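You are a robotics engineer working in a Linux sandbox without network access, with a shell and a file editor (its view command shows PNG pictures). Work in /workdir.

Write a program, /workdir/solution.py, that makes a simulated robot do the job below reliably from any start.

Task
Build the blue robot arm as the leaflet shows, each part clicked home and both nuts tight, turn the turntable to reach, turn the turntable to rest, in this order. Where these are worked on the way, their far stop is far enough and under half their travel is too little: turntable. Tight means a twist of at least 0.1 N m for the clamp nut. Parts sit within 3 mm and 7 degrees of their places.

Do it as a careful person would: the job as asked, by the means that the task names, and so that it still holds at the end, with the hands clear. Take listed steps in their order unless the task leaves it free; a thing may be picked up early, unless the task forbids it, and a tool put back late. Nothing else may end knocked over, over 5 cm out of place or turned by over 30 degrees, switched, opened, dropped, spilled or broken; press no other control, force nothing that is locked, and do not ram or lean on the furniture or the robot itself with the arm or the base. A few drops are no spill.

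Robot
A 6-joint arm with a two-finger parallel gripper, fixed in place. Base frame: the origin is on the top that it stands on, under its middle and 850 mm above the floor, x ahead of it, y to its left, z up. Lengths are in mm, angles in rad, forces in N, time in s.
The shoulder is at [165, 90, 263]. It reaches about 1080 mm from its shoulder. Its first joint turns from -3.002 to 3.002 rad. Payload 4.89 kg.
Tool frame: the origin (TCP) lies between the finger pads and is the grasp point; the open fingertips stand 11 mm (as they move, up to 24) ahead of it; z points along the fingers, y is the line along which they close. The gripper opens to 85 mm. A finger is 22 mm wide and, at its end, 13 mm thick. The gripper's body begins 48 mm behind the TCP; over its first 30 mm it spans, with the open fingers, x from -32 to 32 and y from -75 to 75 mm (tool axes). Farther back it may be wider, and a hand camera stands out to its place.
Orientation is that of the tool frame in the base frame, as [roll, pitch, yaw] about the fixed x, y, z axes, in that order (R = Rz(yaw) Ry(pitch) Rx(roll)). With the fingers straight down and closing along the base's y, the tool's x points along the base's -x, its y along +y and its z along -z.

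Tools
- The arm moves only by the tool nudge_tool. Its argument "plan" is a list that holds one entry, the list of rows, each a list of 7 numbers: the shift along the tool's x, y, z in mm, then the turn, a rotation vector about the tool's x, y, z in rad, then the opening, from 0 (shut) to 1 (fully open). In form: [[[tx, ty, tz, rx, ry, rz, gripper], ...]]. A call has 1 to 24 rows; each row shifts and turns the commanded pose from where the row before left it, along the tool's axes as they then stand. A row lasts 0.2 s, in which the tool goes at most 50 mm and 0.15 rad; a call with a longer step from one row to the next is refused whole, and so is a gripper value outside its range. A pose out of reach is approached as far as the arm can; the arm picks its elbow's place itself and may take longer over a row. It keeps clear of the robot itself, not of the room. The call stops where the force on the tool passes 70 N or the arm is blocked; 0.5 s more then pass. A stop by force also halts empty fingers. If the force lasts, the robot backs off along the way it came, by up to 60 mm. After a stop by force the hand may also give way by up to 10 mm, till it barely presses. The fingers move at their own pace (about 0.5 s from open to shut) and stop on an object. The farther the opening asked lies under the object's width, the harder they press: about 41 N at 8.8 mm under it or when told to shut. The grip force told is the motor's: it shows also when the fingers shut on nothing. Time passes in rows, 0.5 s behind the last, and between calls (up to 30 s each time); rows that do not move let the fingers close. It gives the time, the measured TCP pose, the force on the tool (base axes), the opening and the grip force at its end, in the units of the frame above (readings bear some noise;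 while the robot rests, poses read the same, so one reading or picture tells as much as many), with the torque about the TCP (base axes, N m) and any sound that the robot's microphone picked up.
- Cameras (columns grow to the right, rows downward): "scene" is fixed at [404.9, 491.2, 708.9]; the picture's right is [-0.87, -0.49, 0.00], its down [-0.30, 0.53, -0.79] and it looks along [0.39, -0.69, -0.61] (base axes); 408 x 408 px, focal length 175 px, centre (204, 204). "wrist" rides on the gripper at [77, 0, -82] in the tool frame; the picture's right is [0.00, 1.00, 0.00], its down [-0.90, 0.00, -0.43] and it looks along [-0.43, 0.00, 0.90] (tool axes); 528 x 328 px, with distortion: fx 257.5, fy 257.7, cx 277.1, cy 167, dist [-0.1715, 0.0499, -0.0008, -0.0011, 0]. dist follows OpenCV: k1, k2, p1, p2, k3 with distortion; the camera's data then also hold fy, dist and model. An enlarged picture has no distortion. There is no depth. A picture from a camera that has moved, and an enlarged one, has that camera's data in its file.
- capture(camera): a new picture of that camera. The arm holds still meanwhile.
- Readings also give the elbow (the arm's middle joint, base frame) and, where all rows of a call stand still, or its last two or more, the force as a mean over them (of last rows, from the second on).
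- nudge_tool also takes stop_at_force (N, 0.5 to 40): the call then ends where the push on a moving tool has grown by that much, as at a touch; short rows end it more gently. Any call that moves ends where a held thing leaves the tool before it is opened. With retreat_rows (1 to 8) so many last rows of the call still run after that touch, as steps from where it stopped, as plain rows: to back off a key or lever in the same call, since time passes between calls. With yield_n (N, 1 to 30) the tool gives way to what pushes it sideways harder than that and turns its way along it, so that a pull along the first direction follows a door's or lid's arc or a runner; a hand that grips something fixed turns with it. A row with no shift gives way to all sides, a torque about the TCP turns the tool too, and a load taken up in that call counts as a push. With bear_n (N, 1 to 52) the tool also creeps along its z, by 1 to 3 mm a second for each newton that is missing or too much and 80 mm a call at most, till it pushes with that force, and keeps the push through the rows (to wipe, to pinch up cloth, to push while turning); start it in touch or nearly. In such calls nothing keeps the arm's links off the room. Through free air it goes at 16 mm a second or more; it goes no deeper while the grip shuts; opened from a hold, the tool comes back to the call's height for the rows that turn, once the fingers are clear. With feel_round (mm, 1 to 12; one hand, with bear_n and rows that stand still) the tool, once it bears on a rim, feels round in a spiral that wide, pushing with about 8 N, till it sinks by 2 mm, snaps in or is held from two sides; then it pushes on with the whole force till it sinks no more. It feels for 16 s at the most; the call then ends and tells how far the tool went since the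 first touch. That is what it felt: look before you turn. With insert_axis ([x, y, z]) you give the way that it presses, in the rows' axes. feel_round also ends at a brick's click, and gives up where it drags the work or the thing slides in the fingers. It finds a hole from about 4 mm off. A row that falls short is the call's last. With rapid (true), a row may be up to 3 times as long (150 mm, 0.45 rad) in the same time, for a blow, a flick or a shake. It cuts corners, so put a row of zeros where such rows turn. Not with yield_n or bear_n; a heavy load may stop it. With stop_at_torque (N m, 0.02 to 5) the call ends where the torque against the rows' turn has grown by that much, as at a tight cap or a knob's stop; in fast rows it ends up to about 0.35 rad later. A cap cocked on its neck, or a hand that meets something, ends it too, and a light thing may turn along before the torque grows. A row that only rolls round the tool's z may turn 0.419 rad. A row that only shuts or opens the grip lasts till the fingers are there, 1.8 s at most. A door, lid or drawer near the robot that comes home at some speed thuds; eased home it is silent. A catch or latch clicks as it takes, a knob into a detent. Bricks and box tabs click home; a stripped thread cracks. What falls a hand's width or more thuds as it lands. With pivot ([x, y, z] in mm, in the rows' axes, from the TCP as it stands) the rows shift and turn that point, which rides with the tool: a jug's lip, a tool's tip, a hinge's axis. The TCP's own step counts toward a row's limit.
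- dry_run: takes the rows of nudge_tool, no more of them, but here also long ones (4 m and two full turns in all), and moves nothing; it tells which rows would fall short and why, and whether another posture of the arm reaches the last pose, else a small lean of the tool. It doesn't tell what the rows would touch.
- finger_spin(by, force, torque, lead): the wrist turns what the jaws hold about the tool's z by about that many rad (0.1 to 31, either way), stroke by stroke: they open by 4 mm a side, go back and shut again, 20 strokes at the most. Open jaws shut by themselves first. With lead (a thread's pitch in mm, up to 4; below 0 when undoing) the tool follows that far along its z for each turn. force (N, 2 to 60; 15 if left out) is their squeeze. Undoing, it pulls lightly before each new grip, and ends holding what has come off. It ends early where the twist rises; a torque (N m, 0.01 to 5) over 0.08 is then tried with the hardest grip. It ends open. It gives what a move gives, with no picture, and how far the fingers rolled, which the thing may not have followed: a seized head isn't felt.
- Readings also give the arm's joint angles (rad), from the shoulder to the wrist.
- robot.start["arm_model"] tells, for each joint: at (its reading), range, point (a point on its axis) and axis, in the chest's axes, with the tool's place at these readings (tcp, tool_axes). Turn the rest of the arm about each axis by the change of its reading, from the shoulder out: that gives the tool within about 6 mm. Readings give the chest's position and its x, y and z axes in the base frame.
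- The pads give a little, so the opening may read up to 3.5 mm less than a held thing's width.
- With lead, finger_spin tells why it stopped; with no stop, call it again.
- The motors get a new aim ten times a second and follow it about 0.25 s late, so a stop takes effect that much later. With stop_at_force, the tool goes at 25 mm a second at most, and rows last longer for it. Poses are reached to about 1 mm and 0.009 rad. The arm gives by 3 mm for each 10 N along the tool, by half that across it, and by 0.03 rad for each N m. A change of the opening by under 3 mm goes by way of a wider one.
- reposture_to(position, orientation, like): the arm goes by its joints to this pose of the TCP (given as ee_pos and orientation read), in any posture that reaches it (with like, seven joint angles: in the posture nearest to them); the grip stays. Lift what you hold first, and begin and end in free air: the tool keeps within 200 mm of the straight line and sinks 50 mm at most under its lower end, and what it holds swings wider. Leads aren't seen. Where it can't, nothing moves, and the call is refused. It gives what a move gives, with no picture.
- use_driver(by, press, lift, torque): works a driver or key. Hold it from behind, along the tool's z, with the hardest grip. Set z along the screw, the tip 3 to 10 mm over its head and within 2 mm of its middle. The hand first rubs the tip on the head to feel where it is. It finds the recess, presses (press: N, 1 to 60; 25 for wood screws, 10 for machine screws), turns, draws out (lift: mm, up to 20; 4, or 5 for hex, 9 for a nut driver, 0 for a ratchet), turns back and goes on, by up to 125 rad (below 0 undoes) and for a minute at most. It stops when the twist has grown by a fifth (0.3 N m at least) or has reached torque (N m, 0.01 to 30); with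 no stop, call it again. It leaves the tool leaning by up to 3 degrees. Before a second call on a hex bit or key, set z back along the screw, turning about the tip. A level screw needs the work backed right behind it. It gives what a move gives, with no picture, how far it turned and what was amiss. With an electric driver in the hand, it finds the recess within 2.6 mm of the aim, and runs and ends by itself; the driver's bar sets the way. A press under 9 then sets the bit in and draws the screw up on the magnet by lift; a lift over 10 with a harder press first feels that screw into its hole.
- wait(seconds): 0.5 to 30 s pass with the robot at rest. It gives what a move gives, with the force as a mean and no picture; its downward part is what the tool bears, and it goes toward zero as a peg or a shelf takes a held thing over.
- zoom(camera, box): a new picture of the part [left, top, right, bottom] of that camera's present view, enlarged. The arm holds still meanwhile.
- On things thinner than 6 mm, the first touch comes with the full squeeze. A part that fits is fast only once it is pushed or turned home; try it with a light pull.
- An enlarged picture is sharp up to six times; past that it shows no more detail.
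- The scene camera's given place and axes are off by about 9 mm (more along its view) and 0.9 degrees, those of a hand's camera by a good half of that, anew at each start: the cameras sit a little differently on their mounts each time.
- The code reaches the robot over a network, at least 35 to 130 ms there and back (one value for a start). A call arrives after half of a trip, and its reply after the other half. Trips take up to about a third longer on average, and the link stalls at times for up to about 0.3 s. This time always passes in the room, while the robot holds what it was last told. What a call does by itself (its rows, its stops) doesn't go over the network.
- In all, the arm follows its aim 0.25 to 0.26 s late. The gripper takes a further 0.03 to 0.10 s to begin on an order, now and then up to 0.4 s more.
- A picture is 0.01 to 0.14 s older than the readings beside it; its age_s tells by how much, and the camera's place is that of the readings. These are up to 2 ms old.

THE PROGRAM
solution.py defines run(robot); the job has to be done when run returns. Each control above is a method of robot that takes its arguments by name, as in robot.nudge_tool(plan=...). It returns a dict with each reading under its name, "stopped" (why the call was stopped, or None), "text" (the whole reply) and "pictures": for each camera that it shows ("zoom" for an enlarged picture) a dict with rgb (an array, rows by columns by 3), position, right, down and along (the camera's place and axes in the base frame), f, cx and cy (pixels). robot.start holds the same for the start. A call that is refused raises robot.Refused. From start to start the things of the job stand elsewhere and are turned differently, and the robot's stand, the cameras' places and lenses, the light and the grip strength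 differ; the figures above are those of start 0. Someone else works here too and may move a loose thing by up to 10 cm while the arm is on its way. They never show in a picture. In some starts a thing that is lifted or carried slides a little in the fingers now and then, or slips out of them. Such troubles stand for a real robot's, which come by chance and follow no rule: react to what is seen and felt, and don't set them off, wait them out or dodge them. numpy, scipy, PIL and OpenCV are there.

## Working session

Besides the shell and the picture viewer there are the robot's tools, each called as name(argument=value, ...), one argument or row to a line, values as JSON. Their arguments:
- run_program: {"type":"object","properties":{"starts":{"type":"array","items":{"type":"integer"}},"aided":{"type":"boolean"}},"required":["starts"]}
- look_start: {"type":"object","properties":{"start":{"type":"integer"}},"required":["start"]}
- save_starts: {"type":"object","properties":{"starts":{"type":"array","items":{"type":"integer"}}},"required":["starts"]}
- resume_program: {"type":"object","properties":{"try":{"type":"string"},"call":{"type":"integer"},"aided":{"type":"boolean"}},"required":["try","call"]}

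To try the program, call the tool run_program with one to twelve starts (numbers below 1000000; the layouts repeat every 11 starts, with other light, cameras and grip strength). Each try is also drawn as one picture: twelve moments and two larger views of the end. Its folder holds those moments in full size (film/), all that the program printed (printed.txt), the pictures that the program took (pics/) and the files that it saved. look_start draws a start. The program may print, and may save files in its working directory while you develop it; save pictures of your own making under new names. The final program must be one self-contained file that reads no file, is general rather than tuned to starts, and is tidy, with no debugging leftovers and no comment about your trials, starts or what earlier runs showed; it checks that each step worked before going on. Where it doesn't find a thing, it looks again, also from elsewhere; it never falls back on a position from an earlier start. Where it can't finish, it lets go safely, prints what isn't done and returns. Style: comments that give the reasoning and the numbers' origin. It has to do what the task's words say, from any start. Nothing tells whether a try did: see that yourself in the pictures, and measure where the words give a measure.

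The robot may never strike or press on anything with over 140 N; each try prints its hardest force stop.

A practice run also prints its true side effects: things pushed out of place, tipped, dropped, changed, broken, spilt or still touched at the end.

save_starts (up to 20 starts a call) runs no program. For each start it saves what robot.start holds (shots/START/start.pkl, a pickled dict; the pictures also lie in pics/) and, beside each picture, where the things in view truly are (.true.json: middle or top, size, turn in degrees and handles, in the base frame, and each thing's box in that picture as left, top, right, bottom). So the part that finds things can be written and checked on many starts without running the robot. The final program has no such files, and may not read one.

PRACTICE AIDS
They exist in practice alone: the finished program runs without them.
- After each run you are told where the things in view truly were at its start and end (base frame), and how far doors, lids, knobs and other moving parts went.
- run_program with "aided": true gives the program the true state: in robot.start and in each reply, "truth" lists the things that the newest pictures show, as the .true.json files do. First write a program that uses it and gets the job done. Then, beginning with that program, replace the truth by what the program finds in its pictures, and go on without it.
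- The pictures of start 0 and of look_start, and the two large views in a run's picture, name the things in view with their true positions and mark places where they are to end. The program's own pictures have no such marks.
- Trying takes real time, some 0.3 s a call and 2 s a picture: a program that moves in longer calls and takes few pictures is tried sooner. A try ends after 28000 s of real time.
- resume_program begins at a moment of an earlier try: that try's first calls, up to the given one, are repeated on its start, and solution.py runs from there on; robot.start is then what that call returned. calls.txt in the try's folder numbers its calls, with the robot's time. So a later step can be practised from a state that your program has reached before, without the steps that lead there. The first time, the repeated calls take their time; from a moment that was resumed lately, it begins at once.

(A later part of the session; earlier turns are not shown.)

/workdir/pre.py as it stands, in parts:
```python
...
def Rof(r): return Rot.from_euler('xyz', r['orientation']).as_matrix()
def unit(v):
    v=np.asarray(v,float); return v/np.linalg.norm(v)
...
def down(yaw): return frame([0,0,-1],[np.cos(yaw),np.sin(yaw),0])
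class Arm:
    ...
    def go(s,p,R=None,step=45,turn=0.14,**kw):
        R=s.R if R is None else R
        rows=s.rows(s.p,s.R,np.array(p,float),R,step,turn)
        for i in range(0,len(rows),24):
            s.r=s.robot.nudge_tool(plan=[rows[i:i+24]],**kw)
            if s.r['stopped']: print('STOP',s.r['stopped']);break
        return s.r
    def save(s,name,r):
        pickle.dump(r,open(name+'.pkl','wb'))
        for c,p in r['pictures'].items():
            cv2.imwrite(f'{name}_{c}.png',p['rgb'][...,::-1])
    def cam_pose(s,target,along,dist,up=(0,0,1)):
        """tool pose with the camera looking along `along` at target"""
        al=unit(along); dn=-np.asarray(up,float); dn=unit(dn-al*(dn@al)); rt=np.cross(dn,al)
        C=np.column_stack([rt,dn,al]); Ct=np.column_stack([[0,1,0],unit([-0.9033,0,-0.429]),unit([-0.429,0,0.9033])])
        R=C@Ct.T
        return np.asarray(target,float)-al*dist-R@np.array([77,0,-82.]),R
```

run_program(
  starts=[0],
  aided=true,
)

```text
start 0: the program ran to its end; ended at 6 s after 4 calls; force stops 0; side effects: none; picture: runs/003_start0/film.png
truly, at the start (base frame, mm): robot arm base middle [885.0, 205.0, 31.0], turned 0.0 degrees; clamp bar middle [700.0, 71.0, 12.0], turned -3.0 degrees; control board middle [996.0, 20.0, 10.0], turned -62.0 degrees; battery pack middle [919.0, -79.0, 19.0], turned 81.0 degrees; shoulder servo middle [604.0, 106.0, 24.0], turned -144.0 degrees; clamp nut middle [1074.0, -26.0, 7.0], turned -64.0 degrees; clamp nut middle [541.0, 5.0, 15.0], turned 59.0 degrees; upper arm middle [486.0, 73.0, 25.0], turned 153.0 degrees; elbow servo middle [601.0, -9.0, 26.0], turned -5.0 degrees; servo clip middle [467.0, -48.0, 17.0], turned 9.0 degrees; forearm middle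 [661.0, -100.0, 20.0], turned 179.0 degrees; claw plate middle [812.0, 56.0, 19.0], turned 3.0 degrees; claw servo middle [707.0, 113.0, 15.0], turned -156.0 degrees; claw finger middle [809.0, -78.0, 14.0], turned 131.0 degrees; claw finger middle [744.0, -17.0, 14.0], turned -4.0 degrees; turntable middle [869.0, 208.0, 68.0], turned to 0.0 degrees (shut 0.0, open 120.0)
truly, at the end (base frame, mm): robot arm base middle [885.0, 205.0, 31.0], turned 0.0 degrees; clamp bar middle [700.0, 71.0, 12.0], turned -3.0 degrees; control board middle [996.0, 20.0, 10.0], turned -62.0 degrees; battery pack middle [919.0, -79.0, 19.0], turned 81.0 degrees; shoulder servo middle [604.0, 106.0, 24.0], turned -144.0 degrees; upper arm middle [486.0, 73.0, 25.0], turned 153.0 degrees; elbow servo middle [601.0, -9.0, 26.0], turned -5.0 degrees; servo clip middle [467.0, -48.0, 17.0], turned 9.0 degrees; forearm middle [661.0, -100.0, 20.0], turned 179.0 degrees; claw plate middle [812.0, 56.0, 19.0], turned 3.0 degrees; claw servo middle [707.0, 113.0, 15.0], turned -156.0 degrees; claw finger middle [809.0, -78.0, 14.0], turned 131.0 degrees; claw finger middle [744.0, -17.0, 14.0], turned -4.0 degrees; turntable middle [869.0, 208.0, 68.0], turned to 0.0 degrees (shut 0.0, open 120.0); plywood parts board middle [710.0, 5.0, 12.0], turned 0.0 degrees; robot arm leaflet middle [642.0, 400.0, 133.0], turned -4.0 degrees
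truly, parts that move: turntable turns from 0 (shut) to 120 (open) degrees: 0 at the start, 0 to 0 on the way, 0 at the end
[650.         101.15735219 251.21634904] [[ 0.          1.          0.        ]
 [ 0.09687994  0.          0.99529607]
 [ 0.99529607  0.         -0.09687994]]
time: 3.1
ee_pos: [599.1, -0.2, 380.1]
orientation: [3.142, -0.001, -1.571]
wrist_force: [0.3, -0.7, -0.6]
ft_torque: [0.0, -0.01, 0.0]
width: 85.2
grasp_force: 0.0
joint angles: [-0.251, 0.084, 0.0, 1.653, 1.737, 1.573, -1.822]
elbow: [97.1, -2.3, 687.5]
joints allow a turn about the tool's z of: [4.887, -1.222]
chest position: [-0.1, -0.1, 262.9]
chest axes: [[1.0, 0.0001, 0.0], [-0.0001, 1.0, 0.0], [0.0, 0.0, 1.0]] dict_keys(['stopped', 'text', 'time', 'ee_pos', 'orientation', 'wrist_force', 'ft_torque', 'width', 'grasp_force', 'joint angles', 'elbow', "joints allow a turn about the tool's z of", 'chest position', 'chest axes', 'truth', 'pictures']) dict_keys([])
time: 6.2
ee_pos: [625.7, 53.0, 315.9]
orientation: [-2.252, -0.525, -0.56]
wrist_force: [0.4, -0.5, 0.1]
ft_torque: [-0.01, -0.01, 0.02]
width: 85.2
grasp_force: 0.1
joint angles: [-0.497, 0.098, 0.0, 2.321, 3.009, 0.714, -3.058]
elbow: [101.0, -14.2, 685.6]
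out of reach, approached as far as the arm can: row 12 (row 12: joint 6 at its end (1 is at the shoulder); short by 3.0 mm and 0.07 rad)
joints allow a turn about the tool's z of: [6.109, 0.0]
chest position: [-0.1, -0.1, 262.9]
chest axes: [[1.0, 0.0, 0.0], [0.0, 1.0, 0.0], [0.0, 0.0, 1.0]]
taken
1.01 times; it has an f, cx and cy of its own {'position': array([626.4, -22.8, 398.2]), 'right': array([-0.0049, -0.7402, -0.6724]), 'down': array([-0.9546,  0.2035, -0.2172]), 'along': array([ 0.2976,  0.6409, -0.7076]), 'f': 261.1, 'cx': 265.9, 'cy': 178.6, 'age_s': 0.029} (328, 528, 3)
```

```bash
cd /workdir; cat > e1.py <<'E'
def proj(p,X):
    d=np.asarray(X,float)-p['position']; x=d@p['right']/(d@p['along']); y=d@p['down']/(d@p['along'])
    if 'dist' in p:
        r2=x*x+y*y; k=1+p['dist'][0]*r2+p['dist'][1]*r2*r2; x*=k;y*=k
    return p['cx']+p['f']*x,p['cy']+p['f']*y
def run(robot):
    a=Arm(robot)
    p,R=a.cam_pose([642,400,133],[0,1,-0.7],480,up=(0,0,-1))
    print(p,R)
    a.go([600,0,380],down(-np.pi/2))
    a.go(p+[0,0,60],R)
    print(a.r['text'])
    r=robot.capture(camera='wrist'); a.save('leaf',r); print(r['text'],r['truth'])
    P=r['pictures']['wrist']
    u,v=proj(P,[642,400,133])
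    k=0
    for dv in(-60,0,60):
      for du in(-95,0,95):
        r=robot.zoom(camera='wrist',box=[int(u+du-55),int(v+dv-34),int(u+du+55),int(v+dv+34)]); a.save(f'leafz{k}',r); k+=1
    print(r['text'],{k:v for k,v in r['pictures']['zoom'].items() if k!='rgb'},r['pictures']['zoom']['rgb'].shape)
E
cat pre.py e1.py > solution.py
```

```text
(no output)
```

run_program(
  starts=[0],
  aided=true,
)

```text
start 0: the program ran to its end; ended at 6 s after 12 calls; force stops 0; side effects: none; picture: runs/004_start0/film.png
truly, at the start (base frame, mm): robot arm base middle [885.0, 205.0, 31.0], turned 0.0 degrees; clamp bar middle [700.0, 71.0, 12.0], turned -3.0 degrees; control board middle [996.0, 20.0, 10.0], turned -62.0 degrees; battery pack middle [919.0, -79.0, 19.0], turned 81.0 degrees; shoulder servo middle [604.0, 106.0, 24.0], turned -144.0 degrees; clamp nut middle [1074.0, -26.0, 7.0], turned -64.0 degrees; clamp nut middle [541.0, 5.0, 15.0], turned 59.0 degrees; upper arm middle [486.0, 73.0, 25.0], turned 153.0 degrees; elbow servo middle [601.0, -9.0, 26.0], turned -5.0 degrees; servo clip middle [467.0, -48.0, 17.0], turned 9.0 degrees; forearm middle [661.0, -100.0, 20.0], turned 179.0 degrees; claw plate middle [812.0, 56.0, 19.0], turned 3.0 degrees; claw servo middle [707.0, 113.0, 15.0], turned -156.0 degrees; claw finger middle [809.0, -78.0, 14.0], turned 131.0 degrees; claw finger middle [744.0, -17.0, 14.0], turned -4.0 degrees; turntable middle [869.0, 208.0, 68.0], turned to 0.0 degrees (shut 0.0, open 120.0)
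truly, at the end (base frame, mm): robot arm base middle [885.0, 205.0, 31.0], turned 0.0 degrees; clamp bar middle [700.0, 71.0, 12.0], turned -3.0 degrees; control board middle [996.0, 20.0, 10.0], turned -62.0 degrees; battery pack middle [919.0, -79.0, 19.0], turned 81.0 degrees; shoulder servo middle [604.0, 106.0, 24.0], turned -144.0 degrees; upper arm middle [486.0, 73.0, 25.0], turned 153.0 degrees; elbow servo middle [601.0, -9.0, 26.0], turned -5.0 degrees; servo clip middle [467.0, -48.0, 17.0], turned 9.0 degrees; forearm middle [661.0, -100.0, 20.0], turned 179.0 degrees; claw plate middle [812.0, 56.0, 19.0], turned 3.0 degrees; claw finger middle [809.0, -78.0, 14.0], turned 131.0 degrees; claw finger middle [744.0, -17.0, 14.0], turned -4.0 degrees; turntable middle [869.0, 208.0, 68.0], turned to 0.0 degrees (shut 0.0, open 120.0); plywood parts board middle [710.0, 5.0, 12.0], turned 0.0 degrees
truly, parts that move: turntable turns from 0 (shut) to 120 (open) degrees: 0 at the start, 0 to 0 on the way, 0 at the end
, 1.442, 1.492, 1.072, -1.852]
elbow: [138.0, -12.2, 680.6]
joints allow a turn about the tool's z of: [4.887, -1.222]
chest position: [-0.1, -0.1, 262.9]
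chest axes: [[1.0, 0.0, 0.0], [0.0, 1.0, 0.0], [0.0, 0.0, 1.0]]
taken [{'name': 'robot arm base', 'centre': [885.0, 205.0, 31.0], 'size': [232.0, 132.0, 62.0], 'yaw': 0.0, 'tilt': 0, 'foot_top_z': [0.0, 62.0]}, {'name': 'clamp bar', 'centre': [700.0, 71.0, 12.0], 'size': [86.0, 16.0, 8.0], 'yaw': -3.0, 'tilt': 0, 'foot_top_z': [8.0, 16.0]}, {'name': 'control board', 'centre': [996.0, 20.0, 10.0], 'size': [56.0, 36.0, 20.0], 'yaw': -62.0, 'tilt': 0, 'foot_top_z': [0.0, 20.0]}, {'name': 'battery pack', 'centre': [919.0, -79.0, 19.0], 'size': [52.0, 30.0, 22.0], 'yaw': 81.0, 'tilt': 0, 'foot_top_z': [8.0, 30.0]}, {'name': 'shoulder servo', 'centre': [604.0, 106.0, 24.0], 'size': [54.0, 51.0, 38.0], 'yaw': -144.0, 'tilt': 14, 'foot_top_z': [-3.0, 52.0]}, {'name': 'upper arm', 'centre': [486.0, 73.0, 25.0], 'size': [44.0, 40.0, 109.0], 'yaw': 153.0, 'tilt': 90, 'foot_top_z': [5.0, 45.0]}, {'name': 'elbow servo', 'centre': [601.0, -9.0, 26.0], 'size': [46.0, 43.0, 35.0], 'yaw': -5.0, 'tilt': 0, 'foot_top_z': [8.0, 43.0]}, {'name': 'servo clip', 'centre': [467.0, -48.0, 17.0], 'size': [48.0, 14.0, 26.0], 'yaw': 9.0, 'tilt': 10, 'foot_top_z': [0.0, 35.0]}, {'name': 'forearm', 'centre': [661.0, -100.0, 20.0], 'size': [124.0, 14.0, 39.0], 'yaw': 179.0, 'tilt': 0, 'foot_top_z': [0.0, 39.0]}, {'name': 'claw plate', 'centre': [812.0, 56.0, 19.0], 'size': [76.0, 50.0, 22.0], 'yaw': 3.0, 'tilt': 0, 'foot_top_z': [8.0, 30.0]}, {'name': 'claw finger', 'centre': [809.0, -78.0, 14.0], 'size': [66.0, 26.0, 12.0], 'yaw': 131.0, 'tilt': 0, 'foot_top_z': [8.0, 20.0]}, {'name': 'claw finger', 'centre': [744.0, -17.0, 14.0], 'size': [66.0, 26.0, 12.0], 'yaw': -4.0, 'tilt': 0, 'foot_top_z': [8.0, 20.0]}, {'name': 'turntable', 'centre': [869.0, 208.0, 68.0], 'handles': [[903.0, 221.0, 79.0]], 'moves':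 'turns', 'axis': [0.0, 0.0, 1.0], 'pivot': [869.0, 205.0, 63.0], 'now': 0.0, 'shut_open': [0.0, 120.0]}, {'name': 'plywood parts board', 'centre': [710.0, 5.0, 12.0], 'size': [450.0, 176.0, 24.0], 'yaw': 0.0, 'tilt': 0, 'foot_top_z': [0.0, 24.0]}]
4.34 times; it has an f, cx and cy of its own {'position': array([643.5,   5.1, 467.8]), 'right': array([-1.    , -0.0038, -0.0021]), 'down': array([-0.0039,  0.5699,  0.8217]), 'along': array([-0.0019,  0.8217, -0.5699]), 'f': 1118.3, 'cx': -174.4, 'cy': 0.4, 'age_s': 0.024} (328, 528, 3)
```

```bash
cd /workdir; ls runs/004_start0 runs/004_start0/*/; cat runs/004_start0/calls.txt; cat > mont.py <<'E'
import sys,cv2,numpy as np
def mont(fs,out,cols=3,rot=False,scale=1,label=False):
    ims=[cv2.imread(f) if isinstance(f,str) else f for f in fs]
    if rot: ims=[i[::-1,::-1] for i in ims]
    h=max(i.shape[0] for i in ims);w=max(i.shape[1] for i in ims)
    ims=[cv2.copyMakeBorder(np.ascontiguousarray(i),0,h-i.shape[0],0,w-i.shape[1],cv2.BORDER_CONSTANT) for i in ims]
    if scale!=1: ims=[cv2.resize(i,None,fx=scale,fy=scale,interpolation=cv2.INTER_CUBIC if scale>1 else cv2.INTER_AREA) for i in ims]
    if label:
        for i,f in zip(ims,fs): cv2.putText(i,f.split('/')[-1][:-4] if isinstance(f,str) else '',(3,14),0,0.5,(0,255,255),1)
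    while len(ims)%cols: ims.append(ims[0]*0)
    cv2.imwrite(out,np.vstack([np.hstack(ims[i:i+cols]) for i in range(0,len(ims),cols)]))
if __name__=='__main__':
    mont(sys.argv[4:],sys.argv[1],int(sys.argv[2]),scale=float(sys.argv[3]),label=True)
E
python3 -c "
from mont import *
import glob
fs=sorted(glob.glob('runs/004_start0/**/leafz*_zoom.png',recursive=True))[::-1]
mont(fs,'m.png',3,rot=True)"
```

```text
runs/004_start0:
calls.txt
film
film.png
leaf.pkl
leaf_wrist.png
leafz0.pkl
leafz0_zoom.png
leafz1.pkl
leafz1_zoom.png
leafz2.pkl
leafz2_zoom.png
leafz3.pkl
leafz3_zoom.png
leafz4.pkl
leafz4_zoom.png
leafz5.pkl
leafz5_zoom.png
leafz6.pkl
leafz6_zoom.png
leafz7.pkl
leafz7_zoom.png
leafz8.pkl
leafz8_zoom.png
pics
printed.txt
solution.py

runs/004_start0/film/:
00_0s.png
01_0s.png
02_0s.png
03_5s.png
04_5s.png
05_5s.png
06_5s.png
07_5s.png
08_5s.png
09_6s.png
10_6s.png
11_6s.png

runs/004_start0/pics/:
000_scene.json
000_scene.png
000_wrist.json
000_wrist.png
003_wrist.json
003_wrist.png
004_zoom.json
004_zoom.png
005_zoom.json
005_zoom.png
006_zoom.json
006_zoom.png
007_zoom.json
007_zoom.png
009_zoom.json
009_zoom.png
010_zoom.json
010_zoom.png
011_zoom.json
011_zoom.png
012_zoom.json
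012_zoom.png
013_zoom.json
013_zoom.png
1 3.0 s nudge_tool
2 4.5 s nudge_tool
3 4.6 s capture
4 4.7 s zoom
5 4.8 s zoom
6 5.0 s zoom
7 5.2 s zoom
8 5.3 s zoom
9 5.5 s zoom
10 5.6 s zoom
11 5.8 s zoom
12 5.9 s zoom
```

View /workdir/m.png

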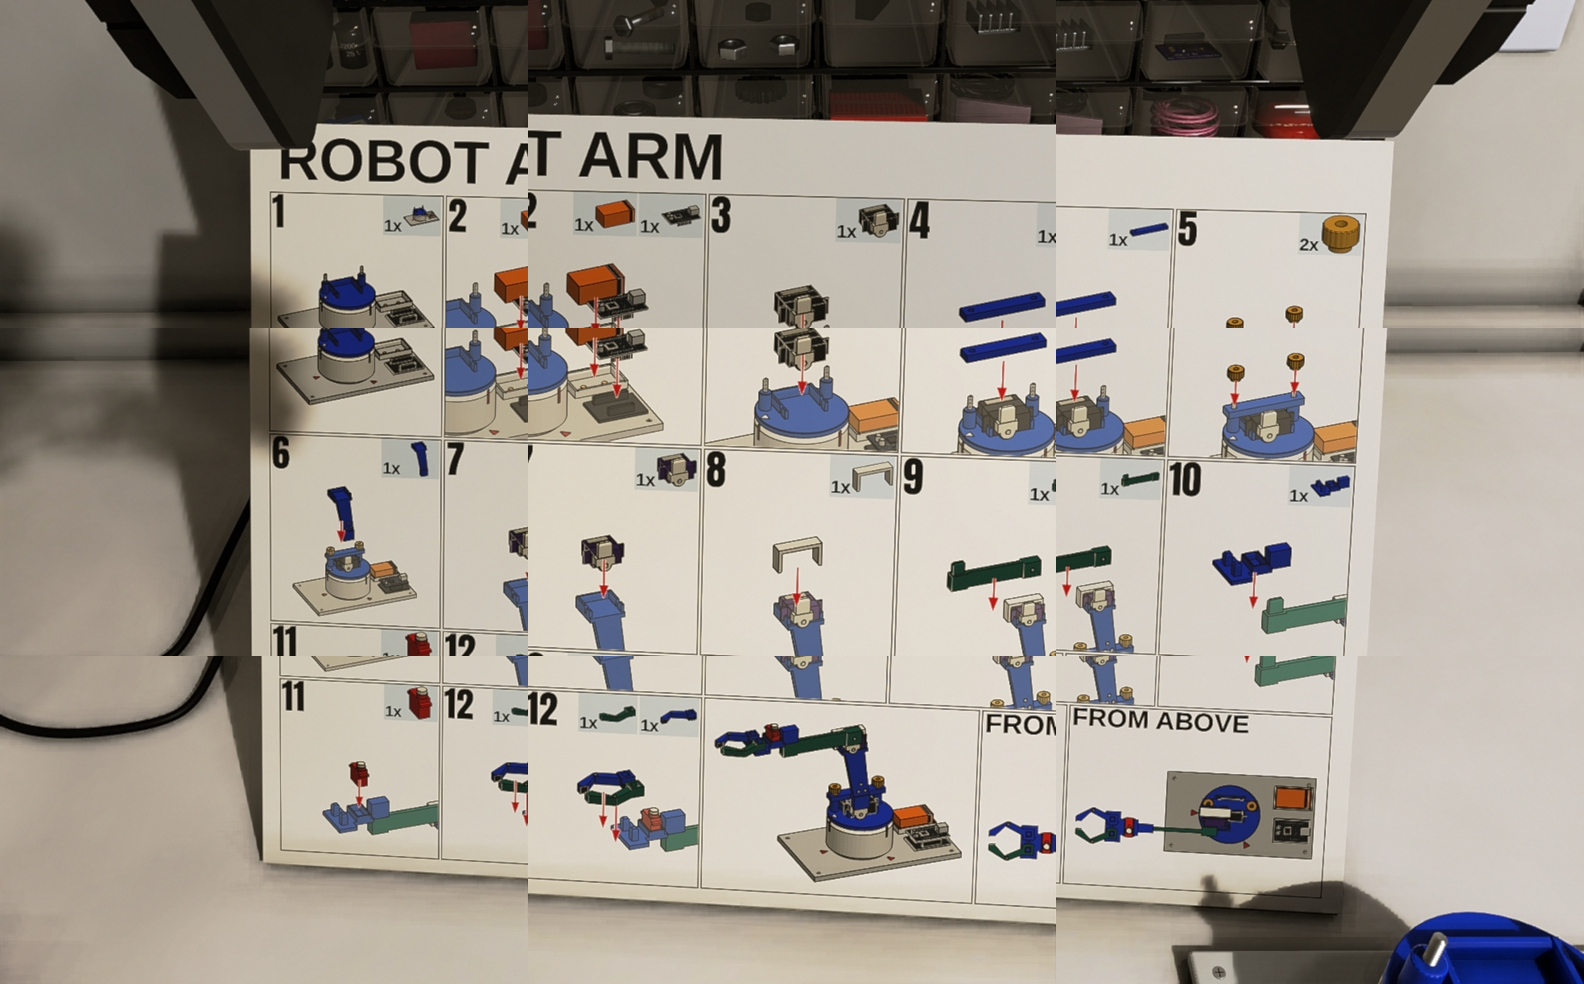

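```bash
cd /workdir; cat >> pre.py <<'E'
def proj(p,X):
    d=np.asarray(X,float)-p['position']; x=d@p['right']/(d@p['along']); y=d@p['down']/(d@p['along'])
    if 'dist' in p:
        r2=x*x+y*y; k=1+p['dist'][0]*r2+p['dist'][1]*r2*r2; x*=k;y*=k
    return p['cx']+p['f']*x,p['cy']+p['f']*y
def zoom_at(robot,P,X,mag):
    u,v=proj(P,X); w=528/mag/2; h=328/mag/2
    u=min(max(u,w),528-w); v=min(max(v,h),328-h)
    return robot.zoom(camera='wrist',box=[float(u-w),float(v-h),float(u+w),float(v+h)])
E
python3 - <<'E'
import pickle,numpy as np,sys
sys.path.insert(0,'/workdir')
def ray(k,u,v):
    p=pickle.load(open(f'/workdir/runs/004_start0/leafz{k}.pkl','rb'))['pictures']['zoom']
    u=527-u;v=327-v
    return p['position'],p['along']+p['right']*(u-p['cx'])/p['f']+p['down']*(v-p['cy'])/p['f']
# bottom corners
o,r=ray(2,263,861-656);A=o-r*o[2]/r[2];print(A)
o,r=ray(0,1343-1056,912-656);B=o-r*o[2]/r[2];print(B)
c=np.array([642,400,133.]); print((A+B)/2, 2*c-(A+B)/2)
E
cat > e1.py <<'E'
def run(robot):
    a=Arm(robot)
    a.go([600,0,380],down(-np.pi/2))
    c=np.array([642,400,133.]); ex=np.array([np.cos(-.07),np.sin(-.07),0]); ey=unit(np.cross([0,0,1],ex)*0.55+np.array([0,0,1]))
    n=np.cross(ex,ey)
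    for i,x in enumerate([-150,-75,0,75,150]):
        p,R=a.cam_pose(c+ex*x+ey*10,-n,300,up=(0,0,-1))
        a.go(p,R)
        P=robot.capture(camera='wrist')['pictures']['wrist']
        for j,y in enumerate([72,-17,-106]):
            r=zoom_at(robot,P,c+ex*x+ey*y,3.8); a.save(f'L{j}{i}',r)
E
cat pre.py e1.py > solution.py
```

```text
[434.38905594 316.16718445   0.        ]
[854.98523442 292.13560857   0.        ]
[644.68714518 304.15139651   0.        ] [639.31285482 495.84860349 266.        ]
```

run_program(
  starts=[0],
)

```text
start 0: the program ran to its end; ended at 12 s after 26 calls; force stops 0; side effects: none; picture: runs/005_start0/film.png
truly, at the start (base frame, mm): robot arm base middle [885.0, 205.0, 31.0], turned 0.0 degrees; clamp bar middle [700.0, 71.0, 12.0], turned -3.0 degrees; control board middle [996.0, 20.0, 10.0], turned -62.0 degrees; battery pack middle [919.0, -79.0, 19.0], turned 81.0 degrees; shoulder servo middle [604.0, 106.0, 24.0], turned -144.0 degrees; clamp nut middle [1074.0, -26.0, 7.0], turned -64.0 degrees; clamp nut middle [541.0, 5.0, 15.0], turned 59.0 degrees; upper arm middle [486.0, 73.0, 25.0], turned 153.0 degrees; elbow servo middle [601.0, -9.0, 26.0], turned -5.0 degrees; servo clip middle [467.0, -48.0, 17.0], turned 9.0 degrees; forearm middle [661.0, -100.0, 20.0], turned 179.0 degrees; claw plate middle [812.0, 56.0, 19.0], turned 3.0 degrees; claw servo middle [707.0, 113.0, 15.0], turned -156.0 degrees; claw finger middle [809.0, -78.0, 14.0], turned 131.0 degrees; claw finger middle [744.0, -17.0, 14.0], turned -4.0 degrees; turntable middle [869.0, 208.0, 68.0], turned to 0.0 degrees (shut 0.0, open 120.0)
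truly, at the end (base frame, mm): robot arm base middle [885.0, 205.0, 31.0], turned 0.0 degrees; clamp bar middle [700.0, 71.0, 12.0], turned -3.0 degrees; battery pack middle [919.0, -79.0, 19.0], turned 81.0 degrees; shoulder servo middle [604.0, 106.0, 24.0], turned -144.0 degrees; upper arm middle [486.0, 73.0, 25.0], turned 153.0 degrees; elbow servo middle [601.0, -9.0, 26.0], turned -5.0 degrees; servo clip middle [467.0, -48.0, 17.0], turned 9.0 degrees; forearm middle [661.0, -100.0, 20.0], turned 179.0 degrees; claw plate middle [812.0, 56.0, 19.0], turned 3.0 degrees; claw finger middle [809.0, -78.0, 14.0], turned 131.0 degrees; claw finger middle [744.0, -17.0, 14.0], turned -4.0 degrees; turntable middle [869.0, 208.0, 68.0], turned to 0.0 degrees (shut 0.0, open 120.0); robot arm leaflet middle [642.0, 400.0, 133.0], turned -4.0 degrees; plywood parts board middle [710.0, 5.0, 12.0], turned 0.0 degrees; fifth-lowest-row seventh-from-left drawer middle [799.0, 619.0, 262.0], slid to 0.0 (shut 0.0, open 118.0); fifth-lowest-row sixth-from-left drawer middle [739.0, 619.0, 262.0], slid to 0.0 (shut 0.0, open 118.0)
truly, parts that move: turntable turns from 0 (shut) to 120 (open) degrees: 0 at the start, 0 to 0 on the way, 0 at the end; servo horn turns from -92 (shut) to 92 (open) degrees: -0 at the start, -0 to -0 on the way, -0 at the end; fifth-lowest-row third-from-left drawer slides from 0 (shut) to 118 (open) mm: 0 at the start, 0 to 0 on the way, 0 at the end; fifth-lowest-row fourth-from-left drawer slides from 0 (shut) to 118 (open) mm: 0 at the start, 0 to 0 on the way, 0 at the end; caps drawer slides from 0 (shut) to 118 (open) mm: 0 at the start, 0 to 0 on the way, 0 at the end; fifth-lowest-row fifth-from-left drawer slides from 0 (shut) to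 118 (open) mm: 0 at the start, 0 to 0 on the way, 0 at the end; fifth-lowest-row seventh-from-left drawer slides from 0 (shut) to 118 (open) mm: 0 at the start, 0 to 0 on the way, 0 at the end; fifth-lowest-row sixth-from-left drawer slides from 0 (shut) to 118 (open) mm: 0 at the start, 0 to 0 on the way, 0 at the end
```

```bash
cd /workdir; python3 -c "
from mont import *
fs=[f'runs/005_start0/L{j}{i}_zoom.png' for j in range(3) for i in range(5)]
ims=[cv2.imread(f)[:,70:460] for f in fs]
mont(ims,'m.png',5,rot=True)"
```

```text
(no output)
```

View /workdir/m.png

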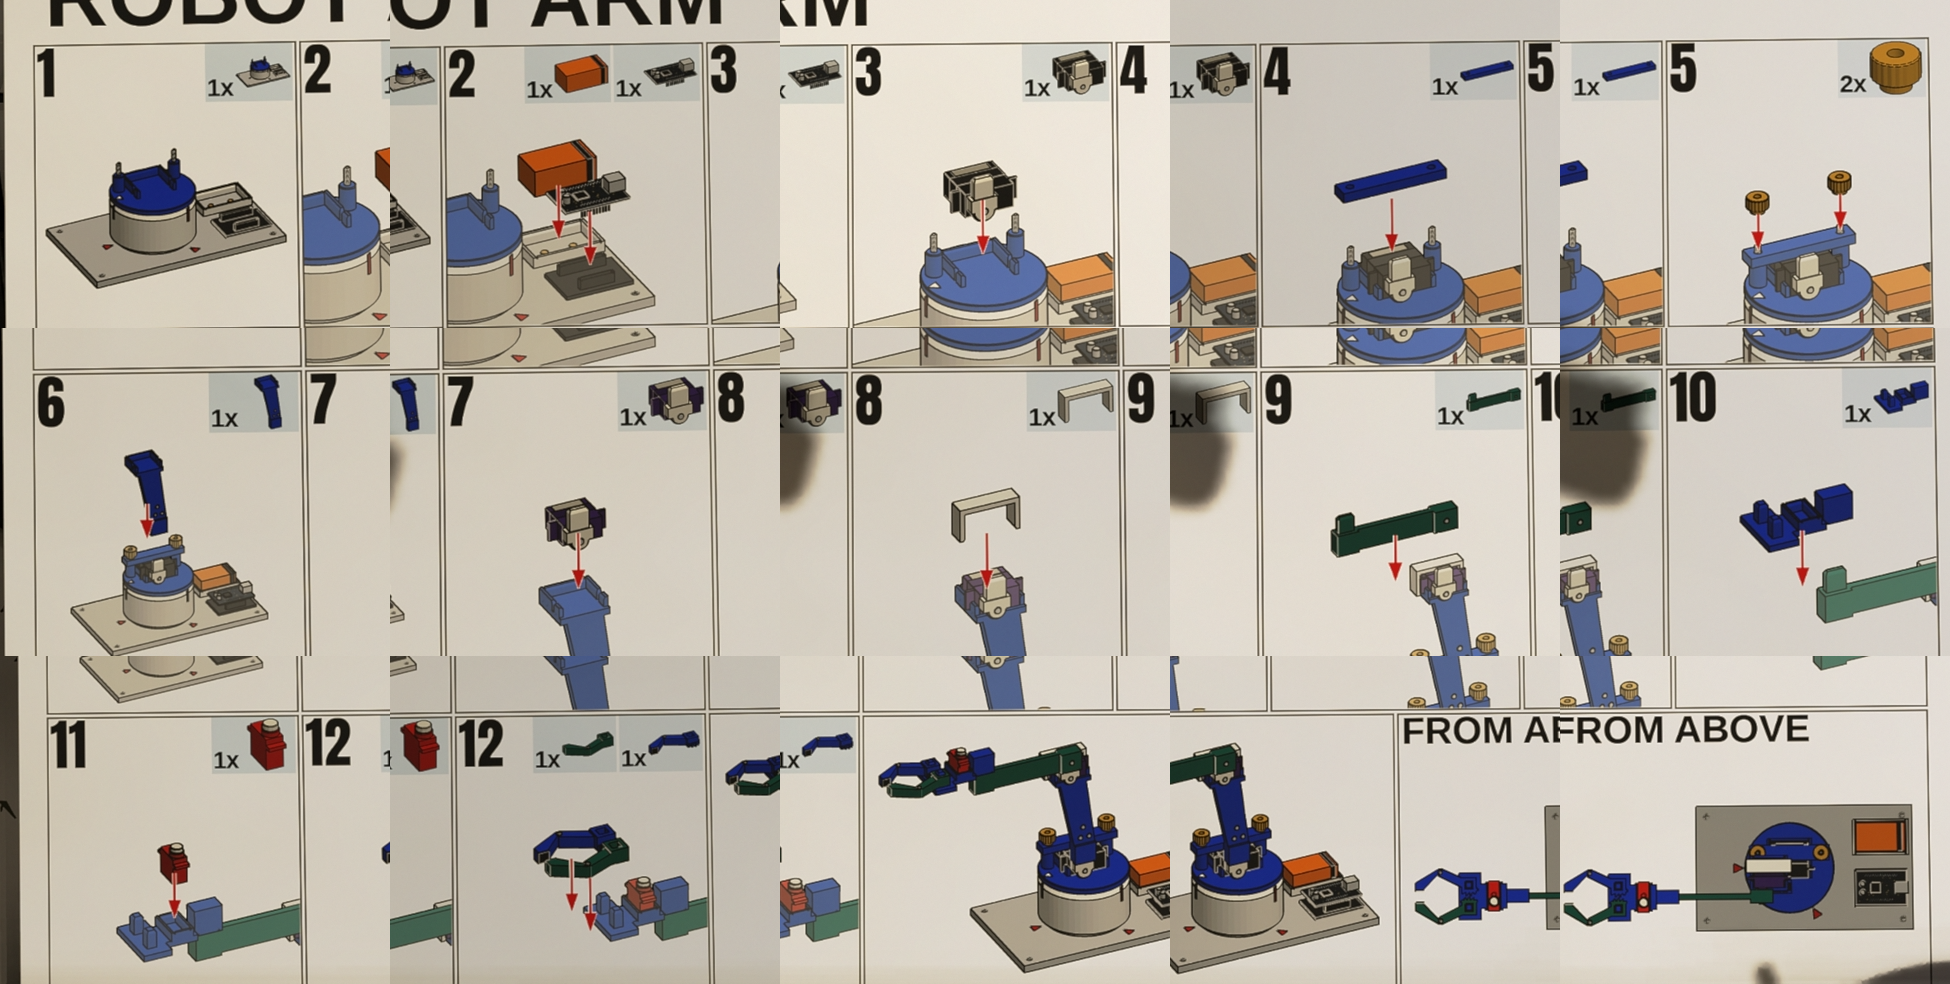

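```bash
cd /workdir; cat >> pre.py <<'E'
def cam_of(a):
    P=dict(a.robot.start['pictures']['wrist']); P.pop('rgb')
    R0=Rof(a.robot.start); p0=np.array(a.robot.start['ee_pos'])
    D=a.R@R0.T
    P['position']=a.p+D@(P['position']-p0)
    for k in('right','down','along'): P[k]=D@P[k]
    return P
def go_safe(a,p,R):
    """turn by way of the yaw that the wrist allows"""
    y0=np.arctan2(-a.R[1,1]*0+a.R[0,1],a.R[1,1]); y1=np.arctan2(R[0,1],R[1,1])
    y0=-y0;y1=-y1
    if abs(y1-y0)>2.0:
        a.go((a.p+p)/2+[0,0,40],down(np.pi+(y0+y1)/2))
    a.go(p,R)
E
cat > e1.py <<'E'
def run(robot):
    a=Arm(robot)
    T=[t for t in robot.start['truth']]
    seen=set()
    for t in T:
        key=tuple(t['centre'])
        if key in seen or t['name']=='turntable': continue
        seen.add(key)
        c=np.array(t['centre']); name=t['name'].replace(' ','_')+str(int(c[0]))
        if c[0]>1050: continue
        size=max(t['size']); items=[(name,c,size)]
        if t['name']=='robot arm base': items=[('tt',np.array([869,205,75.]),90),('bh',np.array([960,233,15.]),70),('cs',np.array([960,175,15.]),70)]
        for name,c,size in items:
            yaw=np.radians(t['yaw'])
            azs=sorted([(yaw+k*np.pi/2+np.pi)%(2*np.pi)-np.pi for k in range(4)])
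            views=[]
            for az in azs:
                views.append((az,38))
                if abs(az)<np.pi/4+.01: views.append((az,89.9))
                views.append((az+np.pi/4,60))
            for i,(az,el) in enumerate(views):
                az=(az+np.pi)%(2*np.pi)-np.pi
                el=np.radians(el); h=np.array([np.cos(az),np.sin(az),0])
                al=h*np.cos(el)+np.array([0,0,-np.sin(el)])
                d=230 if el>0.7 else 210
                p,R=a.cam_pose(c,al,d,up=-(h*np.sin(el)+np.array([0,0,np.cos(el)])))
                if p[1]>230 and p[0]<900 and el<0.7: continue
                go_safe(a,p,R)
                if np.linalg.norm(a.p-p)>30: print('short',name,i,a.p-p)
                mag=min(6,328/(size*1.15)*d/257.5*(1.3 if size>70 else 1))
                r=zoom_at(robot,cam_of(a),c,mag); r.pop('truth',0); pickle.dump(r,open(f'{name}_{i}.pkl','wb'))
E
cat pre.py e1.py > solution.py
```

```text
(no output)
```

run_program(
  starts=[0],
  aided=true,
)

```text
start 0: the program ran to its end; ended at 401 s after 305 calls; force stops 0; side effects: none; picture: runs/006_start0/film.png
truly, at the start (base frame, mm): robot arm base middle [885.0, 205.0, 31.0], turned 0.0 degrees; clamp bar middle [700.0, 71.0, 12.0], turned -3.0 degrees; control board middle [996.0, 20.0, 10.0], turned -62.0 degrees; battery pack middle [919.0, -79.0, 19.0], turned 81.0 degrees; shoulder servo middle [604.0, 106.0, 24.0], turned -144.0 degrees; clamp nut middle [1074.0, -26.0, 7.0], turned -64.0 degrees; clamp nut middle [541.0, 5.0, 15.0], turned 59.0 degrees; upper arm middle [486.0, 73.0, 25.0], turned 153.0 degrees; elbow servo middle [601.0, -9.0, 26.0], turned -5.0 degrees; servo clip middle [467.0, -48.0, 17.0], turned 9.0 degrees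; forearm middle [661.0, -100.0, 20.0], turned 179.0 degrees; claw plate middle [812.0, 56.0, 19.0], turned 3.0 degrees; claw servo middle [707.0, 113.0, 15.0], turned -156.0 degrees; claw finger middle [809.0, -78.0, 14.0], turned 131.0 degrees; claw finger middle [744.0, -17.0, 14.0], turned -4.0 degrees; turntable middle [869.0, 208.0, 68.0], turned to 0.0 degrees (shut 0.0, open 120.0)
truly, at the end (base frame, mm): robot arm base middle [885.0, 204.0, 31.0], turned 0.0 degrees; clamp bar middle [700.0, 71.0, 12.0], turned -3.0 degrees; control board middle [996.0, 20.0, 10.0], turned -62.0 degrees; battery pack middle [919.0, -79.0, 19.0], turned 81.0 degrees; shoulder servo middle [604.0, 106.0, 24.0], turned -144.0 degrees; upper arm middle [486.0, 73.0, 25.0], turned 153.0 degrees; elbow servo middle [601.0, -9.0, 26.0], turned -5.0 degrees; servo clip middle [467.0, -48.0, 17.0], turned 9.0 degrees; forearm middle [661.0, -100.0, 20.0], turned 179.0 degrees; claw plate middle [812.0, 56.0, 19.0], turned 3.0 degrees; claw servo middle [707.0, 113.0, 15.0], turned -156.0 degrees; claw finger middle [809.0, -78.0, 14.0], turned 131.0 degrees; claw finger middle [744.0, -17.0, 14.0], turned -4.0 degrees; turntable middle [869.0, 207.0, 68.0], turned to -0.0 degrees (shut 0.0, open 120.0); plywood parts board middle [710.0, 5.0, 12.0], turned 0.0 degrees; robot arm leaflet middle [642.0, 400.0, 133.0], turned -4.0 degrees
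truly, parts that move: turntable turns from 0 (shut) to 120 (open) degrees: 0 at the start, 0 to 0 on the way, -0 at the end
short tt 0 [-67.31900121 -63.1         37.26207164]
short bh 0 [-71.61900121 -28.1         85.56207164]
short bh 1 [-33.19922391 -42.99922391  47.88085199]
short bh 2 [ -8.2        -54.61900121  53.86207164]
short bh 5 [-45.16169322   0.1        -15.55577634]
short bh 8 [-17.39922391 -25.80077609 -23.41914801]
short cs 0 [-36.91900121   4.          34.16207164]
short cs 2 [  9.3        -29.91900121  21.36207164]
short cs 5 [-43.56169322  -1.4        -16.05577634]
short cs 8 [-15.09922391 -24.50077609 -20.91914801]
short control_board996 0 [-138.80533788   19.26973286   14.66207164]
short control_board996 1 [-89.46154218  15.90686051 -17.21914801]
short control_board996 5 [-43.4629848  -22.2379435  -16.95577634]
short control_board996 7 [-38.63026714  23.10533788  30.86207164]
short control_board996 8 [-41.19313949 -19.43845782  -3.61914801]
short battery_pack919 7 [-35.38129887 -14.2266031   27.56207164]
```

```bash
cd /workdir; cat > sheet.py <<'E'
import sys,pickle,glob,cv2,numpy as np
from mont import mont
def load(run,name):
    return [(f,pickle.load(open(f,'rb'))['pictures']['zoom']) for f in sorted(glob.glob(f'runs/{run}/{name}_?.pkl'))]
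def gam(im,g=0.6): return (255*(im/255.)**g).astype(np.uint8)
if __name__=='__main__':
    L=load(sys.argv[1],sys.argv[2])
    ims=[gam(p['rgb'][...,::-1])[::-1,::-1].copy() for f,p in L]
    for i,(f,p) in zip(ims,L): cv2.putText(i,f[-5],(3,18),0,0.7,(0,255,255),2)
    mont(ims,'m.png',3)
E
ls runs/006_start0/*_0.pkl; python3 sheet.py 006_start0 shoulder_servo604
```

```text
runs/006_start0/battery_pack919_0.pkl
runs/006_start0/bh_0.pkl
runs/006_start0/clamp_bar700_0.pkl
runs/006_start0/clamp_nut541_0.pkl
runs/006_start0/claw_finger744_0.pkl
runs/006_start0/claw_finger809_0.pkl
runs/006_start0/claw_plate812_0.pkl
runs/006_start0/claw_servo707_0.pkl
runs/006_start0/control_board996_0.pkl
runs/006_start0/cs_0.pkl
runs/006_start0/elbow_servo601_0.pkl
runs/006_start0/forearm661_0.pkl
runs/006_start0/servo_clip467_0.pkl
runs/006_start0/shoulder_servo604_0.pkl
runs/006_start0/tt_0.pkl
runs/006_start0/upper_arm486_0.pkl
```

View /workdir/m.png

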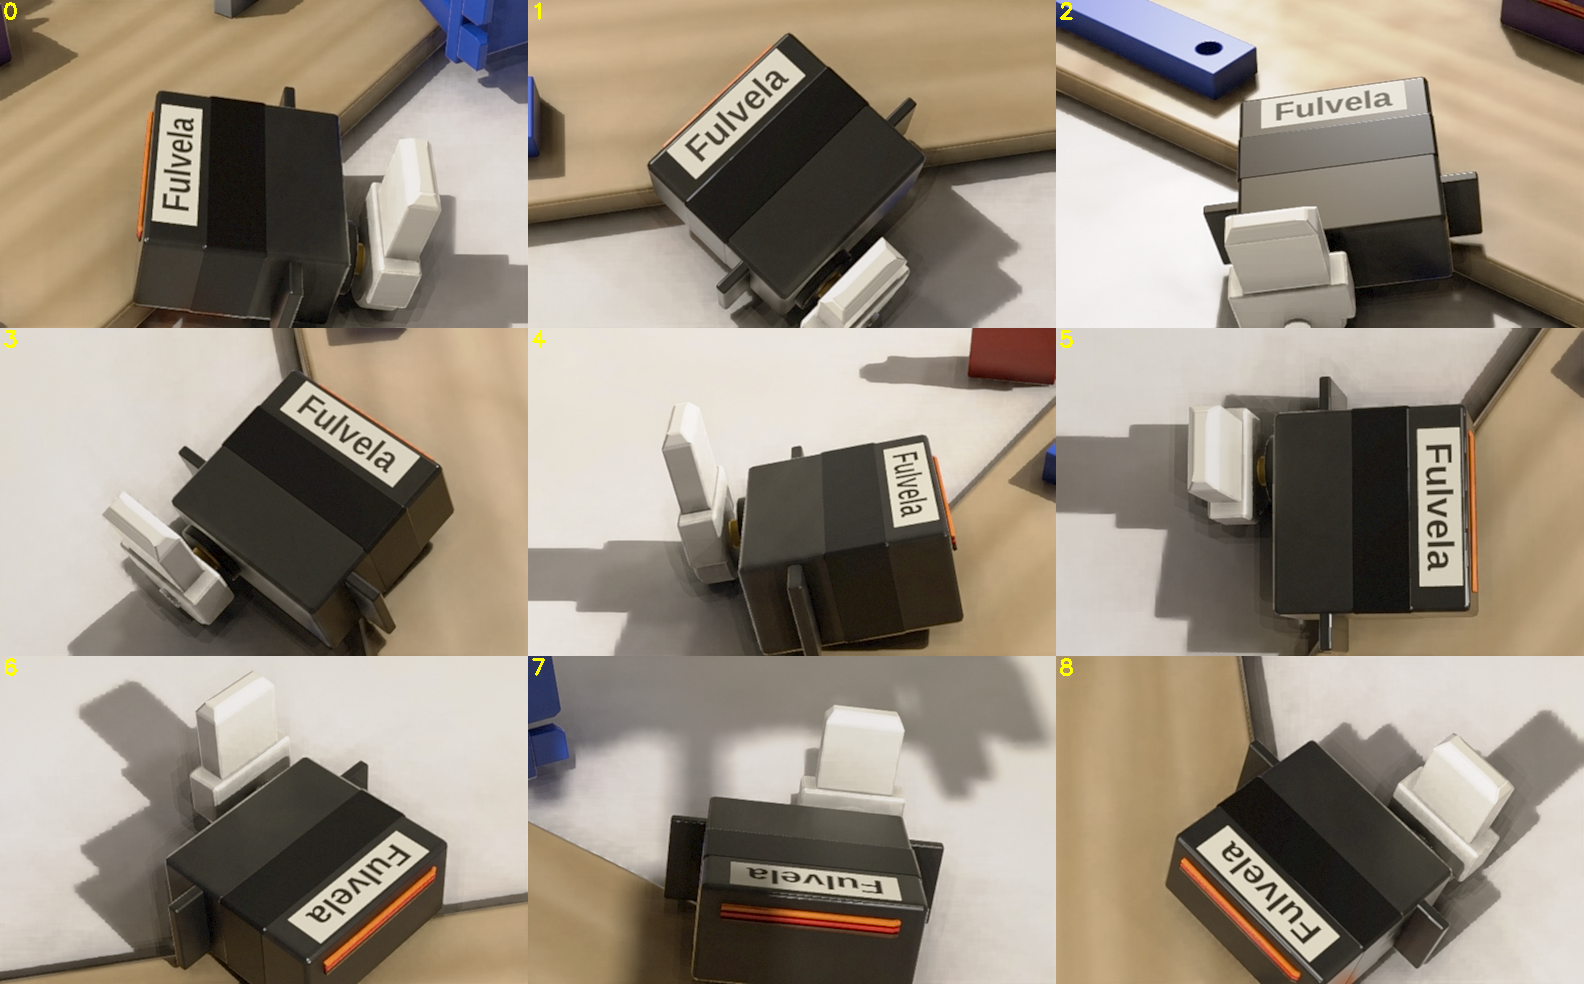

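```bash
cd /workdir; python3 sheet.py 006_start0 tt; cp m.png m1.png; python3 sheet.py 006_start0 upper_arm486; cp m.png m2.png;  python3 sheet.py 006_start0 claw_plate812; cp m.png m3.png
```

```text
(no output)
```

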